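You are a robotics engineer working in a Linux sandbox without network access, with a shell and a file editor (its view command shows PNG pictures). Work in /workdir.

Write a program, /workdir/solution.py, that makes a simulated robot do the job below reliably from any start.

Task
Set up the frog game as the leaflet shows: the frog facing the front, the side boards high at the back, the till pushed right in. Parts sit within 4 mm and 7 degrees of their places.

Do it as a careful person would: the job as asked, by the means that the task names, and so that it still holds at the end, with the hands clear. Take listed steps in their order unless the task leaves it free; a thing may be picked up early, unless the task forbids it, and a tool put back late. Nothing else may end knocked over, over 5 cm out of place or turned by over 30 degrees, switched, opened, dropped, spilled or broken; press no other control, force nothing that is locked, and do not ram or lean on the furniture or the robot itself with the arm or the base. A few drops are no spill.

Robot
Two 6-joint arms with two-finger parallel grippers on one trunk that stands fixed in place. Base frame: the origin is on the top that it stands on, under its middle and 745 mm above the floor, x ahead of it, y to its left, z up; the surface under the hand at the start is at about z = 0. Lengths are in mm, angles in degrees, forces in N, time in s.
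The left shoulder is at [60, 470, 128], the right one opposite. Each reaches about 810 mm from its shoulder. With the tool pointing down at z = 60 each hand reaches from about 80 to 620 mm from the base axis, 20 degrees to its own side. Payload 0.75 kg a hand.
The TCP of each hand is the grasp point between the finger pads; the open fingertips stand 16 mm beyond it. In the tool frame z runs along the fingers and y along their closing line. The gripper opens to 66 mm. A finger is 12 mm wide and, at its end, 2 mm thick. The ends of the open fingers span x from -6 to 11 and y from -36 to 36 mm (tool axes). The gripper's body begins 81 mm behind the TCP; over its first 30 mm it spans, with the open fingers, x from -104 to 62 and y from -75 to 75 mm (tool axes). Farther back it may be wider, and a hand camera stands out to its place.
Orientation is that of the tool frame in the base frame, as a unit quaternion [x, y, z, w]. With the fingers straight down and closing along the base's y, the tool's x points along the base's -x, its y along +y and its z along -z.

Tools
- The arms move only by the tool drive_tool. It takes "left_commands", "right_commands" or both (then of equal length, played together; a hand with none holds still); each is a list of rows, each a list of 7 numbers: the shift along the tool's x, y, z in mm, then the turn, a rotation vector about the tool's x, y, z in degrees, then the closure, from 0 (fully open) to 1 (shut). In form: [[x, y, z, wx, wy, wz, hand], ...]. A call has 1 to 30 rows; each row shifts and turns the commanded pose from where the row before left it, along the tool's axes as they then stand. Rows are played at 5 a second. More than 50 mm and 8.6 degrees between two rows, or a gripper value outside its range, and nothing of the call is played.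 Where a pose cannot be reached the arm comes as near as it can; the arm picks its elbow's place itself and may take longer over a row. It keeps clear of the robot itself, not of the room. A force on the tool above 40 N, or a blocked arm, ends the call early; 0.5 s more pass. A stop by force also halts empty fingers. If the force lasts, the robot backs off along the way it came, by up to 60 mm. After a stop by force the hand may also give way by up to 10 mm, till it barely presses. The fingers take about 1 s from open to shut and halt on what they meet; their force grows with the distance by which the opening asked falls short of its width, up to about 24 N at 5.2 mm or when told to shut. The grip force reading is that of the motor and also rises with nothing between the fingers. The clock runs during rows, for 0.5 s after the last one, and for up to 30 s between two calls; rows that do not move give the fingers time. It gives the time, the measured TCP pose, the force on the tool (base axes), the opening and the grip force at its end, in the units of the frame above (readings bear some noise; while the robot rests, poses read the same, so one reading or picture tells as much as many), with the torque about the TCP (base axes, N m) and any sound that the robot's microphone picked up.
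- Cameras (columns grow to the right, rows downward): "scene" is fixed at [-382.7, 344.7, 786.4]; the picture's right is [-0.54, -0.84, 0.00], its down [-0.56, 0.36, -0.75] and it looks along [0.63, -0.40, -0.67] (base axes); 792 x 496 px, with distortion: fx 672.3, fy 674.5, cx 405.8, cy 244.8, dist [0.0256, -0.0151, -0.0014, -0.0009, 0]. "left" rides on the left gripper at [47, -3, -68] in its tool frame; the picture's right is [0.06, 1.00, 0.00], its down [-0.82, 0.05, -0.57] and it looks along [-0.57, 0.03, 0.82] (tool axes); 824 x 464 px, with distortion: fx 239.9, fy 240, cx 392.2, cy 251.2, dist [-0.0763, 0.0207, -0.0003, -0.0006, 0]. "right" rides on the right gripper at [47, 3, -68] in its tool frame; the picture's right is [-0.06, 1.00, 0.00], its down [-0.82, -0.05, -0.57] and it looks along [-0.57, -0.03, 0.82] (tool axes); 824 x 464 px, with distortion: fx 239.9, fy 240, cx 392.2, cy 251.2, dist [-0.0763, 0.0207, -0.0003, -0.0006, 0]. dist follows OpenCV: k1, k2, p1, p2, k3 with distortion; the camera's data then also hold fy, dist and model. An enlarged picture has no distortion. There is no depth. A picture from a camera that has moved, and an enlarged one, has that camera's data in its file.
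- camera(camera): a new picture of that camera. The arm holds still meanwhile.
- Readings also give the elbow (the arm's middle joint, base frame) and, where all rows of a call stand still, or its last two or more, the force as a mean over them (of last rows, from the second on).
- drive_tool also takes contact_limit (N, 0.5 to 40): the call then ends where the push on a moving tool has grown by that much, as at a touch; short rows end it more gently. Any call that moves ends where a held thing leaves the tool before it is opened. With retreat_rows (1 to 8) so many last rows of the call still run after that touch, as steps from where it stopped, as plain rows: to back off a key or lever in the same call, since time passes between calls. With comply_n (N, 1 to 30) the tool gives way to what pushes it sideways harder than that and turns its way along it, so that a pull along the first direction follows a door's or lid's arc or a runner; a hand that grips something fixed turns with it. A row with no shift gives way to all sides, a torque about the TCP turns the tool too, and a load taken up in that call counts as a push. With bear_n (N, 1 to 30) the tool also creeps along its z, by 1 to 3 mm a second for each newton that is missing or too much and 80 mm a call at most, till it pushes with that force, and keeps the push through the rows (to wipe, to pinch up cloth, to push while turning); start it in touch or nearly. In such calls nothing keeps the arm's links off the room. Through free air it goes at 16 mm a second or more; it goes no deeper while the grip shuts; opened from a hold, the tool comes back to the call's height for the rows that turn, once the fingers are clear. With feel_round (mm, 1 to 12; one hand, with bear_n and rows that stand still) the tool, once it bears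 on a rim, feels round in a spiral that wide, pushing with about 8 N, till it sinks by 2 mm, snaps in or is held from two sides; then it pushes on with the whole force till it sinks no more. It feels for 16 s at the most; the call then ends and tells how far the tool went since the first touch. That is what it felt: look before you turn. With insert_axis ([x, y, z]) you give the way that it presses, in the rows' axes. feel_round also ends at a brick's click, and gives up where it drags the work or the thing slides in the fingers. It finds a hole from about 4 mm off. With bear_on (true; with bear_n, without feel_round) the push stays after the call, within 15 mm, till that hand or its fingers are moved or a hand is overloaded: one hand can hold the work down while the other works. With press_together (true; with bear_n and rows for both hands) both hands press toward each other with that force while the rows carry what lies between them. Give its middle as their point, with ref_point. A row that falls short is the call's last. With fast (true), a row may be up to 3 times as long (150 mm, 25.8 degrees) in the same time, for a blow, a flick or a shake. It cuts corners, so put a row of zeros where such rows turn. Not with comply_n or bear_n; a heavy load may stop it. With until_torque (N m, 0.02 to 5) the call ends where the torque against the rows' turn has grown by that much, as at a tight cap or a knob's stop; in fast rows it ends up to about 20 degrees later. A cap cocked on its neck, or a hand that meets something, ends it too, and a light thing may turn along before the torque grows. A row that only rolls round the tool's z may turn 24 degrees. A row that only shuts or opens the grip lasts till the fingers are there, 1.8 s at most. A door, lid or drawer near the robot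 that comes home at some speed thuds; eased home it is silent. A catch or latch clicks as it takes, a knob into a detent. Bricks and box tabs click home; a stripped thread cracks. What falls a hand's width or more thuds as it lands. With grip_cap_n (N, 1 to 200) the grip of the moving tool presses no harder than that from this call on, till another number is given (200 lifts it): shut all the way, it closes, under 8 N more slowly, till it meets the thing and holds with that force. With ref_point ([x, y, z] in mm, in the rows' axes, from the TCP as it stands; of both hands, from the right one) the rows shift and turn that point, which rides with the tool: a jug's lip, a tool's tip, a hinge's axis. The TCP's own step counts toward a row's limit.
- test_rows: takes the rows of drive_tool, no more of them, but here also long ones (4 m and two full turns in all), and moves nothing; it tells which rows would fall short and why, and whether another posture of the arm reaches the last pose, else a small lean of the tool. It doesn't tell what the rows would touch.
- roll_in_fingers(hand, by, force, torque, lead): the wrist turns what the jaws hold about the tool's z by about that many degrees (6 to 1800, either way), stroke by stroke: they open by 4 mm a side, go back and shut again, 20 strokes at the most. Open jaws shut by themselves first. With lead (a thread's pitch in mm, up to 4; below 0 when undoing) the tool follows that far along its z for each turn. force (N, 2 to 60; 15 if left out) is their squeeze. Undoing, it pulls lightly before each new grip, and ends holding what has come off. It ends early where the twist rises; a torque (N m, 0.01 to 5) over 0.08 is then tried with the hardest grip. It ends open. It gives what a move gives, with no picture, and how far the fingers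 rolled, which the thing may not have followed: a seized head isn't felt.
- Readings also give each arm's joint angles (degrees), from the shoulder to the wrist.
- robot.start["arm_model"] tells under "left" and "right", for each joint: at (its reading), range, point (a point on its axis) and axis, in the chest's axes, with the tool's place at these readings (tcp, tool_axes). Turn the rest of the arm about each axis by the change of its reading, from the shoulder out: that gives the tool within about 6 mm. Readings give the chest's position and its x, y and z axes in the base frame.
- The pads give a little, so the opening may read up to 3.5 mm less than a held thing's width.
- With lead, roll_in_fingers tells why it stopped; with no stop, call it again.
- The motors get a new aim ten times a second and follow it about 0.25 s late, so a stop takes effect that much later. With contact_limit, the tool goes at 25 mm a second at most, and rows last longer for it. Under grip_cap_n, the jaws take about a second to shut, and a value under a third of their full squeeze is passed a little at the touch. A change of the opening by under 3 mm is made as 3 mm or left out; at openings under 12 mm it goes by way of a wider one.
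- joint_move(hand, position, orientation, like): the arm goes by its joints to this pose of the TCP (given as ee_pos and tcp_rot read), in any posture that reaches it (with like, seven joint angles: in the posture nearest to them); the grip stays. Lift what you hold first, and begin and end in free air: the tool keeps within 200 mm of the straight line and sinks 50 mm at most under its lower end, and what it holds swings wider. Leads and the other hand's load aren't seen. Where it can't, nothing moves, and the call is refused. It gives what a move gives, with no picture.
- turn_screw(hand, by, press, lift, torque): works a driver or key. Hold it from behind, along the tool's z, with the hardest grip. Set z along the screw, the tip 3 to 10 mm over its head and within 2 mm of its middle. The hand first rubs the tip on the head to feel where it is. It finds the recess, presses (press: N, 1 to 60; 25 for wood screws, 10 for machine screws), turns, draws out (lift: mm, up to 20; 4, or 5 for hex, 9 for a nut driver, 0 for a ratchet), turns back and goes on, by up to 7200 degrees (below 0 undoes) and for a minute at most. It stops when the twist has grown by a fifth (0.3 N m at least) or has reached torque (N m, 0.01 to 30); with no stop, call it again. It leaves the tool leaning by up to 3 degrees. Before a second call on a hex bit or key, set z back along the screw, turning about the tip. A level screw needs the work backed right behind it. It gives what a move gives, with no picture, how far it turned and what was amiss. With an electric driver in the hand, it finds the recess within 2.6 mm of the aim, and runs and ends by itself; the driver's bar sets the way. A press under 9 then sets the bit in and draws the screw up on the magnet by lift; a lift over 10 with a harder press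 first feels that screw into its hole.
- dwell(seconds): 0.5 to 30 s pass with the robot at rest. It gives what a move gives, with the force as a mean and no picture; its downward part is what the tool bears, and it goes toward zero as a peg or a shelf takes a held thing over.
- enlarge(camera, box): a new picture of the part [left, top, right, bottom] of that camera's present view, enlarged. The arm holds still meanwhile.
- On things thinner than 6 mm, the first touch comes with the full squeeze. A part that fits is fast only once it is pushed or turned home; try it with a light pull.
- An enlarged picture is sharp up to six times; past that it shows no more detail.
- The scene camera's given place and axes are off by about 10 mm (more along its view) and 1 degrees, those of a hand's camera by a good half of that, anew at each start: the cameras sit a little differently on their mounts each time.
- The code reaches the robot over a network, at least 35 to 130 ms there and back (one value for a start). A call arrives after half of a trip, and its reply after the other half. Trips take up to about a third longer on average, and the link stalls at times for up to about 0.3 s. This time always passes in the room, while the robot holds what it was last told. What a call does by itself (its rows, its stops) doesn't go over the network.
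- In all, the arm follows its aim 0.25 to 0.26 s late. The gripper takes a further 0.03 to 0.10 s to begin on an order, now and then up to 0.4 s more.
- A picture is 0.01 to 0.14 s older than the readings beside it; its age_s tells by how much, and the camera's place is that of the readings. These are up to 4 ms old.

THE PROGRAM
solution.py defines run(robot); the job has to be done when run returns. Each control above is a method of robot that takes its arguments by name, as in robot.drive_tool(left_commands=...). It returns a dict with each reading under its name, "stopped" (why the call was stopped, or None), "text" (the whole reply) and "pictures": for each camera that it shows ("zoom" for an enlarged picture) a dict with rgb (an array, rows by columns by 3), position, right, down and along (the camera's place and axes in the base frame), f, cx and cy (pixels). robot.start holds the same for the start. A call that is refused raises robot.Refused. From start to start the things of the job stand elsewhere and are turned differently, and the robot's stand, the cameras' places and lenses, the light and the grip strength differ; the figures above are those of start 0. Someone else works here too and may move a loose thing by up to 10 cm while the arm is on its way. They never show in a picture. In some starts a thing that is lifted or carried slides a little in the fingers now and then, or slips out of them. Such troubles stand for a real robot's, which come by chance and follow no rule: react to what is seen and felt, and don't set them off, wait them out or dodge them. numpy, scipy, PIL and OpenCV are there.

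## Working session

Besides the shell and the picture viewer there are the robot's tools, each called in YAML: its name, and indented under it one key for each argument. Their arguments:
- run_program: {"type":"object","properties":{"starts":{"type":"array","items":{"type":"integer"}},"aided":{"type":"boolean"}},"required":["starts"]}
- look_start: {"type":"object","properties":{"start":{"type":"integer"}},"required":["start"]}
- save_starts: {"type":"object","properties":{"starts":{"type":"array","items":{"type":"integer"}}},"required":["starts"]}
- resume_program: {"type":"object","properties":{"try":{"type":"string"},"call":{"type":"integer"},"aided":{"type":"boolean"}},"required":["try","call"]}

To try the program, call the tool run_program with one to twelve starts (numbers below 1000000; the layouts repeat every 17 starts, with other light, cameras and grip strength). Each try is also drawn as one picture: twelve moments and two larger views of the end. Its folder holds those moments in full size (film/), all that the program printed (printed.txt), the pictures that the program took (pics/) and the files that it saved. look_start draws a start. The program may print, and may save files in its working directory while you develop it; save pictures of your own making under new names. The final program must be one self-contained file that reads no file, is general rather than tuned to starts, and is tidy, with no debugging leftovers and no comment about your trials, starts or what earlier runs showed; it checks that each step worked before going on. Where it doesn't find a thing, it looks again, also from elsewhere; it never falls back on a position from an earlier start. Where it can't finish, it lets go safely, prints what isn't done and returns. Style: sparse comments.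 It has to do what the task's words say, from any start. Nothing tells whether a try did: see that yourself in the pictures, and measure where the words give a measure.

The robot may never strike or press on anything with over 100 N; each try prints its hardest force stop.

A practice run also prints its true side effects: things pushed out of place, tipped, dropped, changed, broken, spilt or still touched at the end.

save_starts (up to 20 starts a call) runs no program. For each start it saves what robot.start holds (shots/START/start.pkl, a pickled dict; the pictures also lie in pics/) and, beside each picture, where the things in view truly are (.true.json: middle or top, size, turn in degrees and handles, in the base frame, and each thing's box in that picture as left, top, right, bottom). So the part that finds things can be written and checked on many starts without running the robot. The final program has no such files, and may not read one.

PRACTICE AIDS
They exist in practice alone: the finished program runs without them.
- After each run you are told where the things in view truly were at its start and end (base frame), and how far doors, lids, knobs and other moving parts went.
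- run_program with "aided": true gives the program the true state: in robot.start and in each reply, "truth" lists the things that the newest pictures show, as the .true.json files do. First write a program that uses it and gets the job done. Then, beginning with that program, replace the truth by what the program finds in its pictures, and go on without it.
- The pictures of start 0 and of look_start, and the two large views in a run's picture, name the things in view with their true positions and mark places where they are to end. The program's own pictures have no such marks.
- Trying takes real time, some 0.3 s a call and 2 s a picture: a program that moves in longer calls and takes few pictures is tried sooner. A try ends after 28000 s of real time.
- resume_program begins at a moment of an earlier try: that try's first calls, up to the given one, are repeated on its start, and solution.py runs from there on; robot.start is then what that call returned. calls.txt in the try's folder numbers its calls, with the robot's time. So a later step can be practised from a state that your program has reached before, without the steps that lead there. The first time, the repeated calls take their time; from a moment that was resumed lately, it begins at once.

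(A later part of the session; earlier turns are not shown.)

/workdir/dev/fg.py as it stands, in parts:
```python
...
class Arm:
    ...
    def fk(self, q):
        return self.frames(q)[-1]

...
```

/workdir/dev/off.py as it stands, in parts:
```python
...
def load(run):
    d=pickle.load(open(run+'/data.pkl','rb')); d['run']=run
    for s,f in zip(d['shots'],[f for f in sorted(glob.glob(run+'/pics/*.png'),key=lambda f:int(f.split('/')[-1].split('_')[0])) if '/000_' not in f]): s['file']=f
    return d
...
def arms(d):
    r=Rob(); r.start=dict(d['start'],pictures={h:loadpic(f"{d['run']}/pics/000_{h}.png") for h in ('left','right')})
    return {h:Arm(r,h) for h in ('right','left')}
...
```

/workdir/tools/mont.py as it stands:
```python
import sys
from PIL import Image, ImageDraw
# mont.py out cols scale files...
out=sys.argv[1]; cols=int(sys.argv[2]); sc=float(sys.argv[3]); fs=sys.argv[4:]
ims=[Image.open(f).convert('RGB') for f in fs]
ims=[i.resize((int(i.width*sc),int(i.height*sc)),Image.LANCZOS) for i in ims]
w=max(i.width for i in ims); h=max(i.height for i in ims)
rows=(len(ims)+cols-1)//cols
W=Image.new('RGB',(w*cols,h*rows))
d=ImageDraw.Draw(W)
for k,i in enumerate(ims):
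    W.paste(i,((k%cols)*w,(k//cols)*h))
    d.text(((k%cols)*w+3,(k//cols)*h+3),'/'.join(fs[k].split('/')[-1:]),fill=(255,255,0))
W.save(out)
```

```bash
cd /workdir; awk '/slack/,/===== left bridge/' runs/032_start555/log.txt | grep -E "=====|spot|plan|refit |TROUBLE|sits|leaflet|^  [a-z]+ [a-z]+$|^  [a-z]+$|survey" | sed 's/array//g; s/  */ /g' | cut -c1-200 | head -30; ls runs/032_start555/v | head -5
```

```text
leaflet 32.42
 frog
 spot [(1.99, ([ 425., -252., 0.]), -74, 0), (1.85, ([ 424., -252., -0.]), -163, 0), (1.83, ([ 424., -253., -0.]), 16, 0), (1.71, ([ 424., -253., -0.]), -163, 0)]
 paddle wheel
 spot [(2.12, ([ 289., -462., 14.]), 112, 0), (2.01, ([ 289., -462., 14.]), 112, 0), (1.39, ([ 409., -247., 15.]), 106, 0), (1.2, ([ 417., -265., 14.]), 17, 0)]
 left bridge
 spot [(2.47, ([ 350., -305., -0.]), 96, 0), (2.47, ([ 350., -305., -0.]), 96, 0), (1.52, ([ 123., -528., 0.]), 35, 0), (1.47, ([ 122., -528., 0.]), 30, 0)]
 right bridge
 spot [(1.62, ([ 122., -527., 0.]), 33, 0), (1.56, ([ 122., -528., 0.]), 34, 0), (1.45, ([ 122., -528., 0.]), 34, 0), (1.37, ([ 122., -528., 0.]), 35, 0)]
 till
 spot []
 [ 81 survey ] t 158.0
 frog
 spot []
 till
 spot [(1.78, ([ 199., -315., -0.]), -95, 0)]
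 [ 85 survey ] t 167.4
 frog
 spot [(2.19, ([ 422., -252., -0.]), -74, 0), (2.18, ([ 422., -252., -0.]), -74, 0), (2.17, ([ 422., -252., -0.]), -74, 0), (1.29, ([ 421., -255., -0.]), -163, 0)]
 [ 89 survey ] t 171.6
 spot [(1.98, ([408., 278., -0.]), -8, 0)]
===== frog
plan frog 3.74 right [ 0. 0.75 20.03] [ -7.85 -7.85 -89.75] 54
refit frog 0.77 [ 1.66 1. -0.04 -0.1 -0. 0.86]
 [ 101 refit ] t 189.8
refit frog 0.8 [-0.16 0.17 -0. -0.08 -0.01 -0.19]
 [ 106 refit ] t 198.7
TROUBLE TOPPLED frog
===== frog
 spot [(2.25, ([ 477., -176., 28.]), 138, 106), (1.76, ([ 480., -180., 30.]), 150, 119), (1.75, ([ 476., -178., 29.]), -131, 104), (1.29, ([ 501., -183., 27.]), 96, 89)]
081_survey.jpg
085_survey.jpg
089_survey.jpg
095_rack.jpg
101_refit.jpg
```

```bash
cd /workdir; ls runs/032_start557/v | awk -F_ '$1>795 && $1<865' | tr '\n' ' '; cd dev; python - <<'E'
from off import *
d=pickle.load(open('/workdir/runs/032_start557/data.pkl','rb'))
c=[t for t in d['shots'][-1]['truth'] if 'cabinet' in t['name']][0]; print(d['C'][:2,3],c['centre'])
for s in d['shots']:
    if 795<s['n']<865: print(s['n'],s['T'][:3,3],s['T'][:3,2],[(t['centre'],t['yaw'],t['tilt']) for t in s['truth'] if 'bridge' in t['name']])
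A=arms(d)['right']
for m in d['moves']:
    if m[1] in (810,827,844): print(m[1],A.fk(m[3])[:3,3],m[6])
E
cd ..; f=$(ls runs/032_start557/v/* | awk -F'[/_]' '$5>800 && $5<862' | head -6); python tools/mont.py /tmp/a.png 2 0.85 $f
```

```text
796_find.jpg 800_find.jpg 804_refit.jpg 808_refit.jpg 822_refit.jpg 825_refit.jpg 839_refit.jpg 842_refit.jpg 856_refit.jpg 859_refit.jpg [204.91  -6.15] [200.0, -7.0, 48.0]
796 [ 246.02 -289.67  248.65] [-0.14  0.02 -0.99] [([225.0, -340.0, 9.0], -120.0, 90), ([229.0, -535.0, 9.0], -83.0, 90)]
800 [ 173.6 -323.6  249.4] [ 0.06  0.11 -0.99] [([225.0, -340.0, 9.0], -120.0, 90), ([229.0, -535.0, 9.0], -83.0, 90)]
804 [ 222.53 -333.53   82.75] [ 0.52 -0.28 -0.81] [([225.0, -340.0, 9.0], -120.0, 90), ([229.0, -535.0, 9.0], -83.0, 90)]
808 [ 221.64 -337.34   52.79] [ 0.58 -0.28 -0.77] [([225.0, -340.0, 9.0], -120.0, 90), ([229.0, -535.0, 9.0], -83.0, 90)]
822 [ 221.56 -336.92   81.27] [ 0.55 -0.3  -0.78] [([225.0, -340.0, 9.0], -120.0, 90), ([229.0, -535.0, 9.0], -83.0, 90)]
825 [ 222.64 -335.87   50.47] [ 0.55 -0.3  -0.78] [([225.0, -340.0, 9.0], -120.0, 90), ([229.0, -535.0, 9.0], -83.0, 90)]
839 [ 221.44 -336.31   80.62] [ 0.55 -0.32 -0.77] [([225.0, -340.0, 9.0], -120.0, 90), ([229.0, -535.0, 9.0], -83.0, 90)]
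842 [ 222.51 -334.96   51.69] [ 0.55 -0.32 -0.77] [([225.0, -340.0, 9.0], -120.0, 90), ([229.0, -535.0, 9.0], -83.0, 90)]
856 [ 230.74 -339.8    87.16] [ 0.31 -0.18 -0.93] [([225.0, -340.0, 9.0], -120.0, 90), ([229.0, -535.0, 9.0], -83.0, 90)]
859 [ 230.93 -339.85   57.03] [ 0.3  -0.18 -0.94] [([225.0, -340.0, 9.0], -120.0, 90), ([229.0, -535.0, 9.0], -83.0, 90)]Traceback (most recent call last):
  File "<stdin>", line 6, in <module>
  File "/workdir/dev/off.py", line 11, in arms
    r=Rob(); r.start=dict(d['start'],pictures={h:loadpic(f"{d['run']}/pics/000_{h}.png") for h in ('left','right')})
                                                            ~^^^^^^^
KeyError: 'run'
```

View /tmp/a.png

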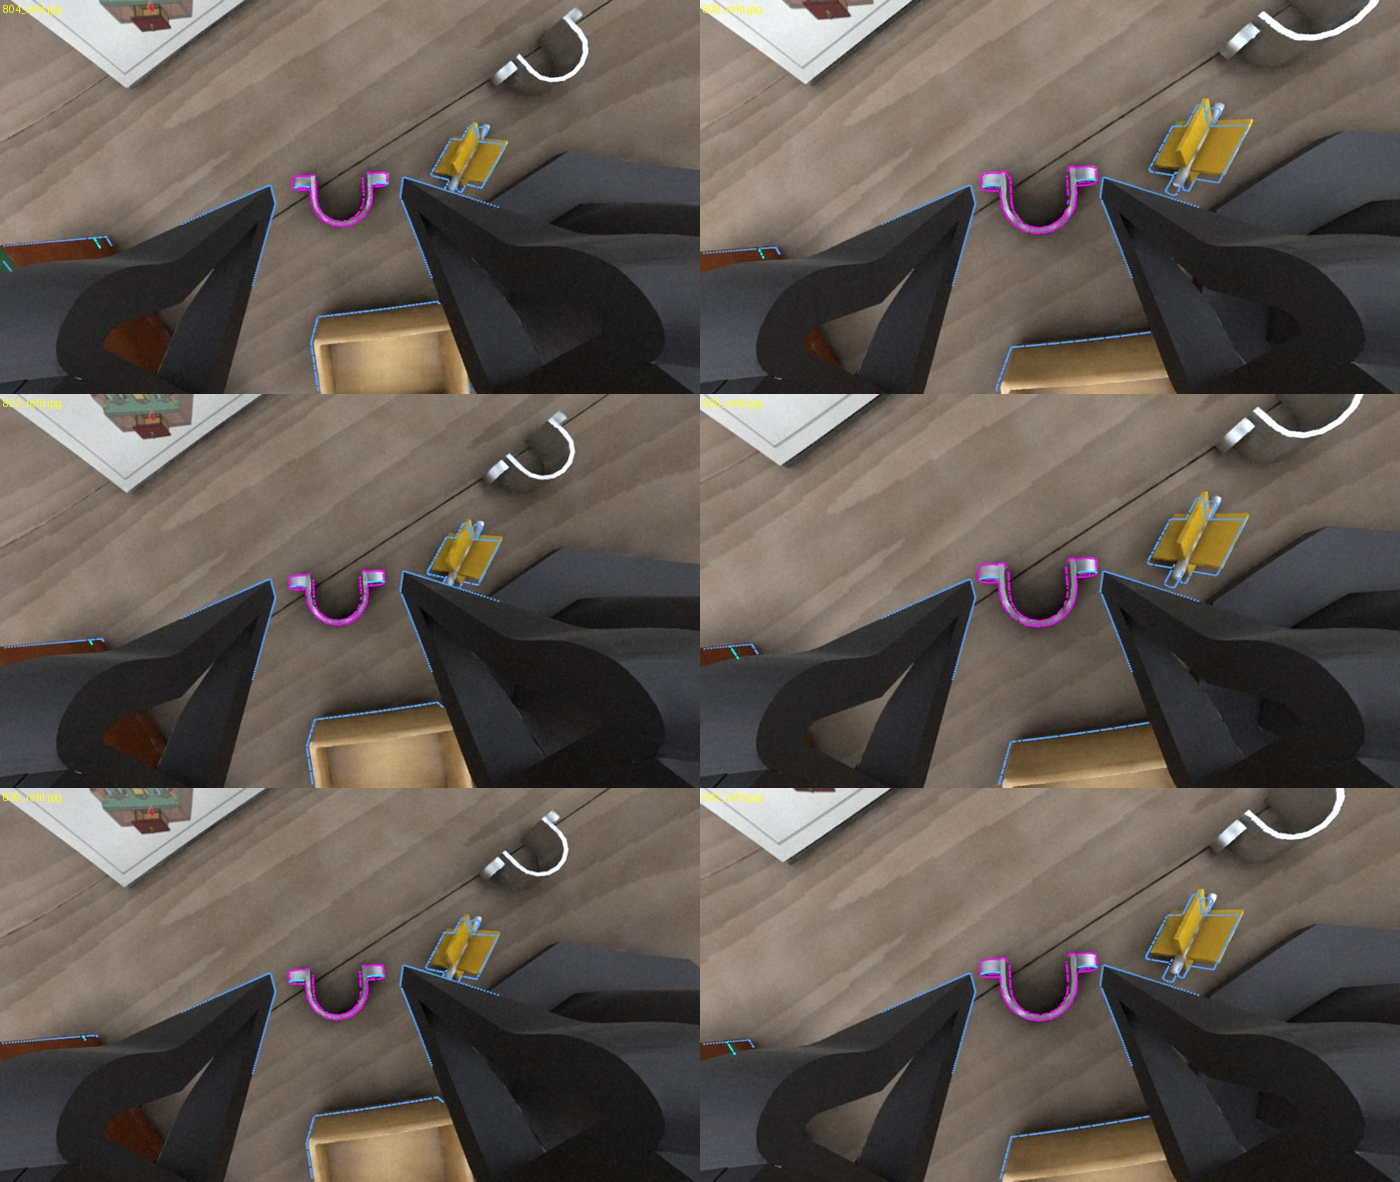

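```bash
cd /workdir; ls; ls src dev dev/bak; wc -l src/*.py; cat solution.py
```

```text
build.sh
dev
pics
runs
shots
solution.py
src
start0
tools
dev:
__pycache__
bak
bal.py
bal2.py
bal3.py
cmpbal.py
drift.py
evalbridge.py
evalfind.py
evalparts.py
evalshow.py
ex.py
exp1.py
exp2.py
fg.py
geo.py
kin.py
mount.py
mount2.py
off.py
one.py
rec.py
resight.py
rsb.py
shim.py
sim.py
summ.py
surv.py
survey.py
t.py
t_base.py
tries.py
tt.py
two.py
vz.py

dev/bak:
fallback1.py
src_ctx5
src_ctx6
src_ctx8a
src_ctx9a

src:
a_base.py
b_solid.py
c_models.py
d_vision.py
e_arm.py
f_calibrate.py
g_parts.py
h_table.py
i_game.py
   90 src/a_base.py
  119 src/b_solid.py
  137 src/c_models.py
  298 src/d_vision.py
  245 src/e_arm.py
  127 src/f_calibrate.py
  113 src/g_parts.py
  314 src/h_table.py
  441 src/i_game.py
 1884 total
import sys; sys.path.insert(0,'/workdir/dev')
from rec import main as run
```

```bash
cd /workdir; cat src/a_base.py src/b_solid.py src/c_models.py
```

```text
"""Sets up the frog game: frog, paddle wheel, bridges, back board, side boards, till.

Every part has a small solid model. Its edges are fitted to the hand cameras' pictures, both to
find the part and to steer it, in the fingers, onto its place on the cabinet.
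"""
from contextlib import suppress
from itertools import product

import cv2
import numpy as np
from scipy.sparse.csgraph import dijkstra
from scipy.spatial import ConvexHull
from scipy.spatial.transform import Rotation


# ---------------------------------------------------------------- poses (4 x 4, mm and degrees)

def pose(p=(0, 0, 0), R=None):
    T = np.eye(4)
    T[:3, 3] = p
    if R is not None:
        T[:3, :3] = R
    return T


def shift(x=0.0, y=0.0, z=0.0):
    return pose((x, y, z))


def turn(x=0.0, y=0.0, z=0.0):
    return pose(R=Rotation.from_rotvec([x, y, z], degrees=True).as_matrix())


def to_pose(v):
    return shift(*v[:3]) @ turn(*v[3:])


def to_vec(T):
    return np.r_[T[:3, 3], Rotation.from_matrix(T[:3, :3]).as_rotvec(degrees=True)]


def inv(T):
    return pose(-T[:3, :3].T @ T[:3, 3], T[:3, :3].T)


def apply(T, P):
    return np.asarray(P, float) @ T[:3, :3].T + T[:3, 3]


def norm(v):
    return np.linalg.norm(v, axis=-1)


def unit(v):
    return v / np.maximum(norm(v), 1e-9)[..., None]


def wrap(angle):
    return (angle + 180) % 360 - 180


def yaw_of(T):
    return np.degrees(np.arctan2(T[1, 0] - T[0, 1], T[0, 0] + T[1, 1]))


def tilt_of(T):
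    return np.degrees(np.arccos(np.clip(T[2, 2], -1, 1)))


def flat(x, y, yaw, z=0.0):
    c, s = np.cos(np.radians(yaw)), np.sin(np.radians(yaw))
    return np.array([[c, -s, 0, x], [s, c, 0, y], [0, 0, 1, z], [0, 0, 0, 1]])


def from_axes(origin, axes):
    u, _, vt = np.linalg.svd(np.transpose(axes))
    return pose(origin, u @ vt)


def down(x, y, z, yaw=0.0, lean=0.0):
    """A tool pose with the fingers down; they point towards the camera's side by lean."""
    return flat(x, y, yaw, z) @ turn(y=180 + lean)


def above(tool, height):
    """The tool pose drawn back, as nearly upwards as the plane of its pads allows."""
    up = (0, 0, 1) - 0.02 * tool[:3, 2]
    return shift(*height * unit(up - (up @ tool[:3, 1]) * tool[:3, 1])) @ tool


# ---------------------------------------------------------------- solid models

class Solid:
    """A convex piece of one colour, with points along its edges. Unseen pieces only hide others."""

    def __init__(self, points, colour, seen=True, creases=False, step=1.0):
        points = np.asarray(points, float)
        hull = ConvexHull(points)
        eq = hull.equations
        self.points, self.colour, self.volume = points[hull.vertices], colour, hull.volume
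        self.planes = eq[np.unique(np.round(eq, 4) + 0.0, axis=0, return_index=True)[1]]
        rows = []
        for i, (corners, others) in enumerate(zip(hull.simplices, hull.neighbors) if seen else ()):
            for k, j in enumerate(others):
                bend = eq[i, :3] @ eq[j, :3]
                if j < i or bend > 0.9999:
                    continue
                a, b = points[np.delete(corners, k)]
                n = max(1, int(norm(b - a) / step))
                along = a + (b - a) * ((np.arange(n) + 0.5) / n)[:, None]
                rest = np.r_[unit(b - a), eq[i, :3], eq[j, :3], creases and bend < 0.6]
                rows.append(np.c_[along, np.tile(rest, (n, 1))])
        self.edges = np.vstack(rows) if rows else np.zeros((0, 13))


class Model:
    """Solids, and the rims of upright round holes in them: (x, y, radius, top, colour)."""

    def __init__(self, solids, holes=()):
        self.solids = solids
        self.planes = np.vstack([s.planes for s in solids])
        self.starts = np.cumsum([0] + [len(s.planes) for s in solids[:-1]])
        self.points = np.vstack([s.points for s in solids])
        edges = [s.edges for s in solids]
        colours = [np.full(len(s.edges), s.colour) for s in solids]
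        for x, y, r, top, colour in holes:
            a = np.linspace(0, 2 * np.pi, max(24, int(6 * r)), endpoint=False)
            c, s, o = np.cos(a), np.sin(a), np.zeros(len(a))
            edges.append(np.c_[x + r * c, y + r * s, o + top, -s, c, o, o, o, o + 1, -c, -s, o, o])
            colours.append(np.full(len(a), colour))
        self.edges, self.colours = np.vstack(edges), np.concatenate(colours)
        self.rims = np.arange(len(self.edges)) >= sum(len(s.edges) for s in solids)
        self.solid_colours = np.array([s.colour for s in solids])
        self.skin = thinned(np.vstack([self.points, self.edges[:, :3]]), 10)
        self.bounds = np.array([self.points.min(0), self.points.max(0)])
        self.middle = self.bounds.mean(0)

    def grounded(self, T, z=0.0):
        """The pose T, raised or lowered till the model's lowest point is at the height z."""
        return shift(z=z - apply(T, self.points)[:, 2].min()) @ T

    def tumbles(self):
        """The ways in which the model can lie on a flat top."""
        centre = np.average([s.points.mean(0) for s in self.solids], 0, [s.volume for s in self.solids])
        planes, kept = ConvexHull(self.points).equations, []
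        normals, heights = planes[:, :3], -planes @ np.r_[centre, 1]
        for k in np.argsort(heights):
            if (heights[k] * normals @ normals[k] < heights + 0.1).all() and all(n @ normals[k] < 0.93 for n in kept):
                kept.append(normals[k])
        return [self.grounded(pose(R=Rotation.align_vectors([[0, 0, -1]], [n])[0].as_matrix())) for n in kept]

    def distance(self, P, most=30.0):
        """About how far the nearest of the points lies outside the model."""
        P = P[((P > self.bounds[0] - most) & (P < self.bounds[1] + most)).all(1)]
        gaps = (P @ self.planes[:, :3].T + self.planes[:, 3]).astype(np.float32)
        return np.maximum.reduceat(gaps, self.starts, axis=1).min(initial=most)

    def mismatch(self, T):
        """How far the model, moved by T, sticks out of its own shape."""
        gaps = apply(T, self.skin) @ self.planes[:, :3].T + self.planes[:, 3]
        return np.maximum.reduceat(gaps, self.starts, axis=1).min(1).max()

    def cast(self, origin, rays):
        """How far along each ray the model begins (inf: missed), and the colour there."""
        slope = (rays @ self.planes[:, :3].T).astype(np.float32)
        gap = (self.planes[:, :3] @ origin + self.planes[:, 3]).astype(np.float32)
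        slope[slope == 0] = 1e-9
        t = -gap / slope
        enter = np.maximum.reduceat(np.where(slope < 0, t, -np.inf), self.starts, axis=1)
        leave = np.minimum.reduceat(np.where(slope > 0, t, np.inf), self.starts, axis=1)
        enter[(enter >= leave) | (enter <= 0)] = np.inf
        return enter.min(1), self.solid_colours[enter.argmin(1)]


def thinned(P, cell):
    return P[np.unique(np.round(P / cell), axis=0, return_index=True)[1]]


def filled(corners, step=15):
    """A grid of points between the eight corners of a box or wedge."""
    c = corners.reshape(2, 2, 2, 3)
    for axis in range(3):
        a, b = c.take(0, axis), c.take(1, axis)
        c = np.linspace(a, b, int(norm(b - a).max() / step) + 2, axis=axis)
    return c.reshape(-1, 3)


def box(xs, ys, zs):
    return np.array([(x, y, z) for x in xs for y in ys for z in zs], float)


def slab(outline, axis, span):
    """A flat outline drawn out along an axis."""
    return np.vstack([np.insert(np.array(outline, float), axis, s, axis=1) for s in span])


def lathe(centre, axis, profile, n=12):
    """Rings (place along the axis, radius) round an axis through centre."""
    a = (np.arange(n) + 0.5) * 2 * np.pi / n
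    ring = np.c_[np.cos(a), np.sin(a)]
    return np.vstack([slab(np.array(centre) + r * ring, axis, [s]) for s, r in profile])


def egg(centre, radii, lean=0.0):
    lat = np.radians(np.linspace(-78, 78, 7))
    ball = lathe((0, 0), 2, zip(np.sin(lat), np.cos(lat)), 14)
    return apply(shift(*centre) @ turn(x=lean), ball * radii)


# ---------------------------------------------------------------- the game's parts
# The cabinet's frame: origin on the table under its middle, x to its right, y to its back.

GREEN, BRASS, STEEL, RED, CREAM, WOOD, BROWN, BLACK = range(8)
TABLE_TINT, TABLE_LIGHT = (0.10, -0.10), 4.75
TOP = 62.0


def ramp(x, lo, hi):
    return np.clip((x - lo) / (hi - lo), 0, 1)


def tints(rgb):
    """Red and blue against green, and lightness, as logarithms."""
    R, G, B = np.moveaxis(np.log(rgb + 8), -1, 0)
    return R - G, B - G, G


def likeness(rgb, colour):
    """How well white-balanced pixels suit a colour, or one colour for each row, from 0 to 1."""
    if np.ndim(colour):
        out = np.zeros(rgb.shape[:-1], np.float32)
        for c in np.unique(colour):
            out[colour == c] = likeness(rgb[colour == c], c)
        return out
    r, b, light = tints(rgb)
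    if colour == GREEN:
        return ramp(r, 0.0, -0.12) * ramp(b, -0.6, -0.45)
    if colour == BRASS:
        return ramp(b, -0.35, -0.55) * ramp(r, 0.6, 0.45)
    if colour == STEEL:
        return ramp(r - b, 0.16, 0.08) * ramp(r, -0.2, -0.12) * ramp(light, 3.6, 4.0)
    if colour == RED:
        return ramp(r, 0.22, 0.4) * ramp(b, -0.38, -0.24)
    if colour == CREAM:
        return ramp(r + b, -0.02, -0.07) * ramp(b, -0.42, -0.3) * ramp(r, -0.12, -0.04)
    if colour == WOOD:
        return ramp(b, -0.16, -0.26) * ramp(b, -0.7, -0.55) * ramp(r, 0.5, 0.38) * ramp(r, 0.02, 0.1)
    if colour == BROWN:
        return ramp(r, 0.15, 0.3)
    return ramp(light, 4.5, 4.2) * ramp(np.abs(r), 0.25, 0.12)


def channel(x, y, yaw):
    """A brass post with a slot; (x, y) is the slot's closed end, which lies towards yaw."""
    cheeks = [slab([(3.5 * s, 0), (7.5 * s, 0), (7.5 * s, 32), (5 * s, 32), (3.5 * s, 29)], 0, (0, -8))
              for s in (-1, 1)]
    return [Solid(apply(flat(x, y, yaw, TOP), p), BRASS) for p in cheeks + [box((0, 2.5), (-7.5, 7.5), (0, 32))]]


def cabinet_model():
    solids = [Solid(box((-140, 140), (-110, 110), (TOP - 8, TOP)), GREEN),
              Solid(box((-140, 140), (-110, 110), (0, 9)), BROWN, creases=True)]
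    for s in (-1, 1):
        solids += [Solid(lathe((s * x, y), 2, [(TOP, 3), (TOP + 9.5, 3), (TOP + 11.2, 1.5)]), BRASS)
                   for x, y in ((20, 35), (56, -60), (114, -60))]
        solids += channel(119.2 * s, 100.2, 90 - 90 * s) + channel(131.1, 87.2 * s, 90 * s)
        solids += channel(-131.1, 87.2 * s, 90 * s)
        fork = (19.2 * s, 22.8 * s)
        solids.append(Solid(box(fork, (-68.9, -51.1), (TOP, TOP + 21)), BRASS))
        solids += [Solid(slab(np.array([(3.6, 21), (8.9, 21), (8.9, 34), (5.1, 34), (3.6, 31)]) * (t, 1)
                              + (-60, TOP), 0, fork), BRASS) for t in (-1, 1)]
        solids += [Solid(box((a * s, b * s), (-110, 110), (9, TOP - 8)), BROWN, creases=True)
                   for a, b in ((52, 60), (129, 140))]
    holes = ((-85, 45), (85, 45), (-85, -60), (0, -60), (85, -60))
    return Model(solids, [(x, y, 16.85, TOP, GREEN) for x, y in holes])


def frog_model():
    solids = [Solid(box((-27, 27), (-28, 28), (0, 12)), BRASS, creases=True),
              Solid(egg((0, 4, 26), (16, 22, 15)), BRASS),
              Solid(egg((0, -14.3, 46.7), (16.4, 16.6, 5.9), -31), BRASS),
              Solid(egg((0, -17, 33), (16, 15, 3), 10), BRASS),
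              Solid(egg((0, -16, 39.5), (13.6, 10.7, 5.2)), BROWN, seen=False)]
    for s in (-1, 1):
        solids += [Solid(egg((16.6 * s, 16.5, 19), (6.3, 10.5, 7.5)), BRASS),
                   Solid(egg((8.9 * s, -11, 52.2), (4.2, 4.2, 4.2)), BRASS)]
    return Model(solids, [(20 * s, 0, 3.7, 12, BRASS) for s in (-1, 1)])


def wheel_model():
    paddles = [Solid(apply(turn(x=a), box((-17, 17), (-19, 19), (-1.5, 1.5))), BRASS) for a in (45, 135)]
    return Model(paddles + [Solid(lathe((0, 0), 0, [(-29, 3), (29, 3)]), STEEL)])


def bridge_model():
    a = np.linspace(0, np.pi, 11)
    outer, inner = (np.vstack([(r, 0), np.c_[r * np.cos(a), 16 + r * np.sin(a)], (-r, 0)]) for r in (22.5, 19.5))
    solids = [Solid(slab(np.vstack([outer[k:k + 2], inner[k:k + 2]]), 1, (-9, 9)), STEEL) for k in range(12)]
    solids += [Solid(lathe((x, 0), 2, [(0, 8), (8, 8)], 20), STEEL, creases=True) for x in (-29, 29)]
    return Model(solids, [(x, 0, 3.6, 8, STEEL) for x in (-29, 29)])


def till_model():
    walls = (((-50, -46), (0, 84)), ((46, 50), (0, 84)), ((-50, 50), (0, 1)), ((-50, 50), (80, 84)))
    return Model([Solid(box(xs, ys, (0, 36)), WOOD) for xs, ys in walls] + [
        Solid(box((-50, 50), (0, 84), (0, 4)), WOOD),
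        Solid(box((-58, 58), (-8, 0), (0, 42)), RED),
        Solid(lathe((0, 21), 1, [(-8, 4.5), (-18, 4.5)]), BRASS),
        Solid(lathe((0, 21), 1, [(-18, 9), (-27.5, 9)], 16), BRASS)])


def obstacle(*pieces):
    return Model([Solid(p, BLACK, seen=False) for p in pieces])


def board_model(outline, colour):
    return Model([Solid(slab(outline, 1, (-3, 3)), colour)])


TIP, ROOT = box((-2.1, 8.3), (-0.1, 0.3), (16,)), box((-23.9, 20.4), (6, 26.8), (-45,))
KNUCKLE = box((-26, 22), (6, 38), (-45, -90))
FINGER = np.vstack([filled(np.stack([TIP, ROOT], 1), 8), filled(KNUCKLE)])
BLOCKS = (box((-22, 22), (-75, 75), (-81, -105)), box((34, 64), (-20, 20), (-58, -100)),
          box((-104, 35), (-25, 25), (-98, -145)), box((-35, 35), (-35, 35), (-145, -220)))
TUBE = box((-35, 35), (-35, 35), (-235, 130))
HAND, SLEEVE = np.vstack([filled(b, 14) for b in BLOCKS]), filled(TUBE, 36)


def finger_model(width):
    """The two fingers in the tool's frame. Only their ends are fitted."""
    between = lambda s: TIP + s * (ROOT - TIP)
    pieces = ((TIP, between(0.62)), (between(0.6), ROOT), (between(0.62), KNUCKLE))
    return Model([Solid((np.vstack(p) + (0, width / 2, 0)) * (1, s, 1), BLACK, seen=k == 0)
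                  for s in (-1, 1) for k, p in enumerate(pieces)])


CABINET, FROG, WHEEL, BRIDGE, TILL = cabinet_model(), frog_model(), wheel_model(), bridge_model(), till_model()
BACK = board_model([(s * x, z) for s in (-1, 1) for x, z in ((118, 0), (118, 75), (90, 97), (45, 111), (0, 115))], CREAM)
SIDE = board_model([(-86, 0), (86, 0), (86, 75), (60, 75), (-86, 42)], RED)
BODY, FOREARM = obstacle(*BLOCKS), obstacle(TUBE)
TABLE = obstacle(box((-900, 900), (-900, 900), (-200, 0)))
RACK = obstacle(box((-75, 75), (-60, 60), (0, 24)))
LEAFLET = obstacle(slab([(0, 0), (193, 0), (112, 265)], 1, (-414, 6)))
MAST = obstacle(lathe((0, 0), 2, [(0, 48), (46, 48)]), lathe((0, 0), 2, [(46, 32), (600, 32)]))
ARM_FOOT = obstacle(lathe((0, 0), 2, [(0, 107), (22, 107)]), lathe((0, 0), 2, [(0, 88), (155, 88), (200, 50)]))
```

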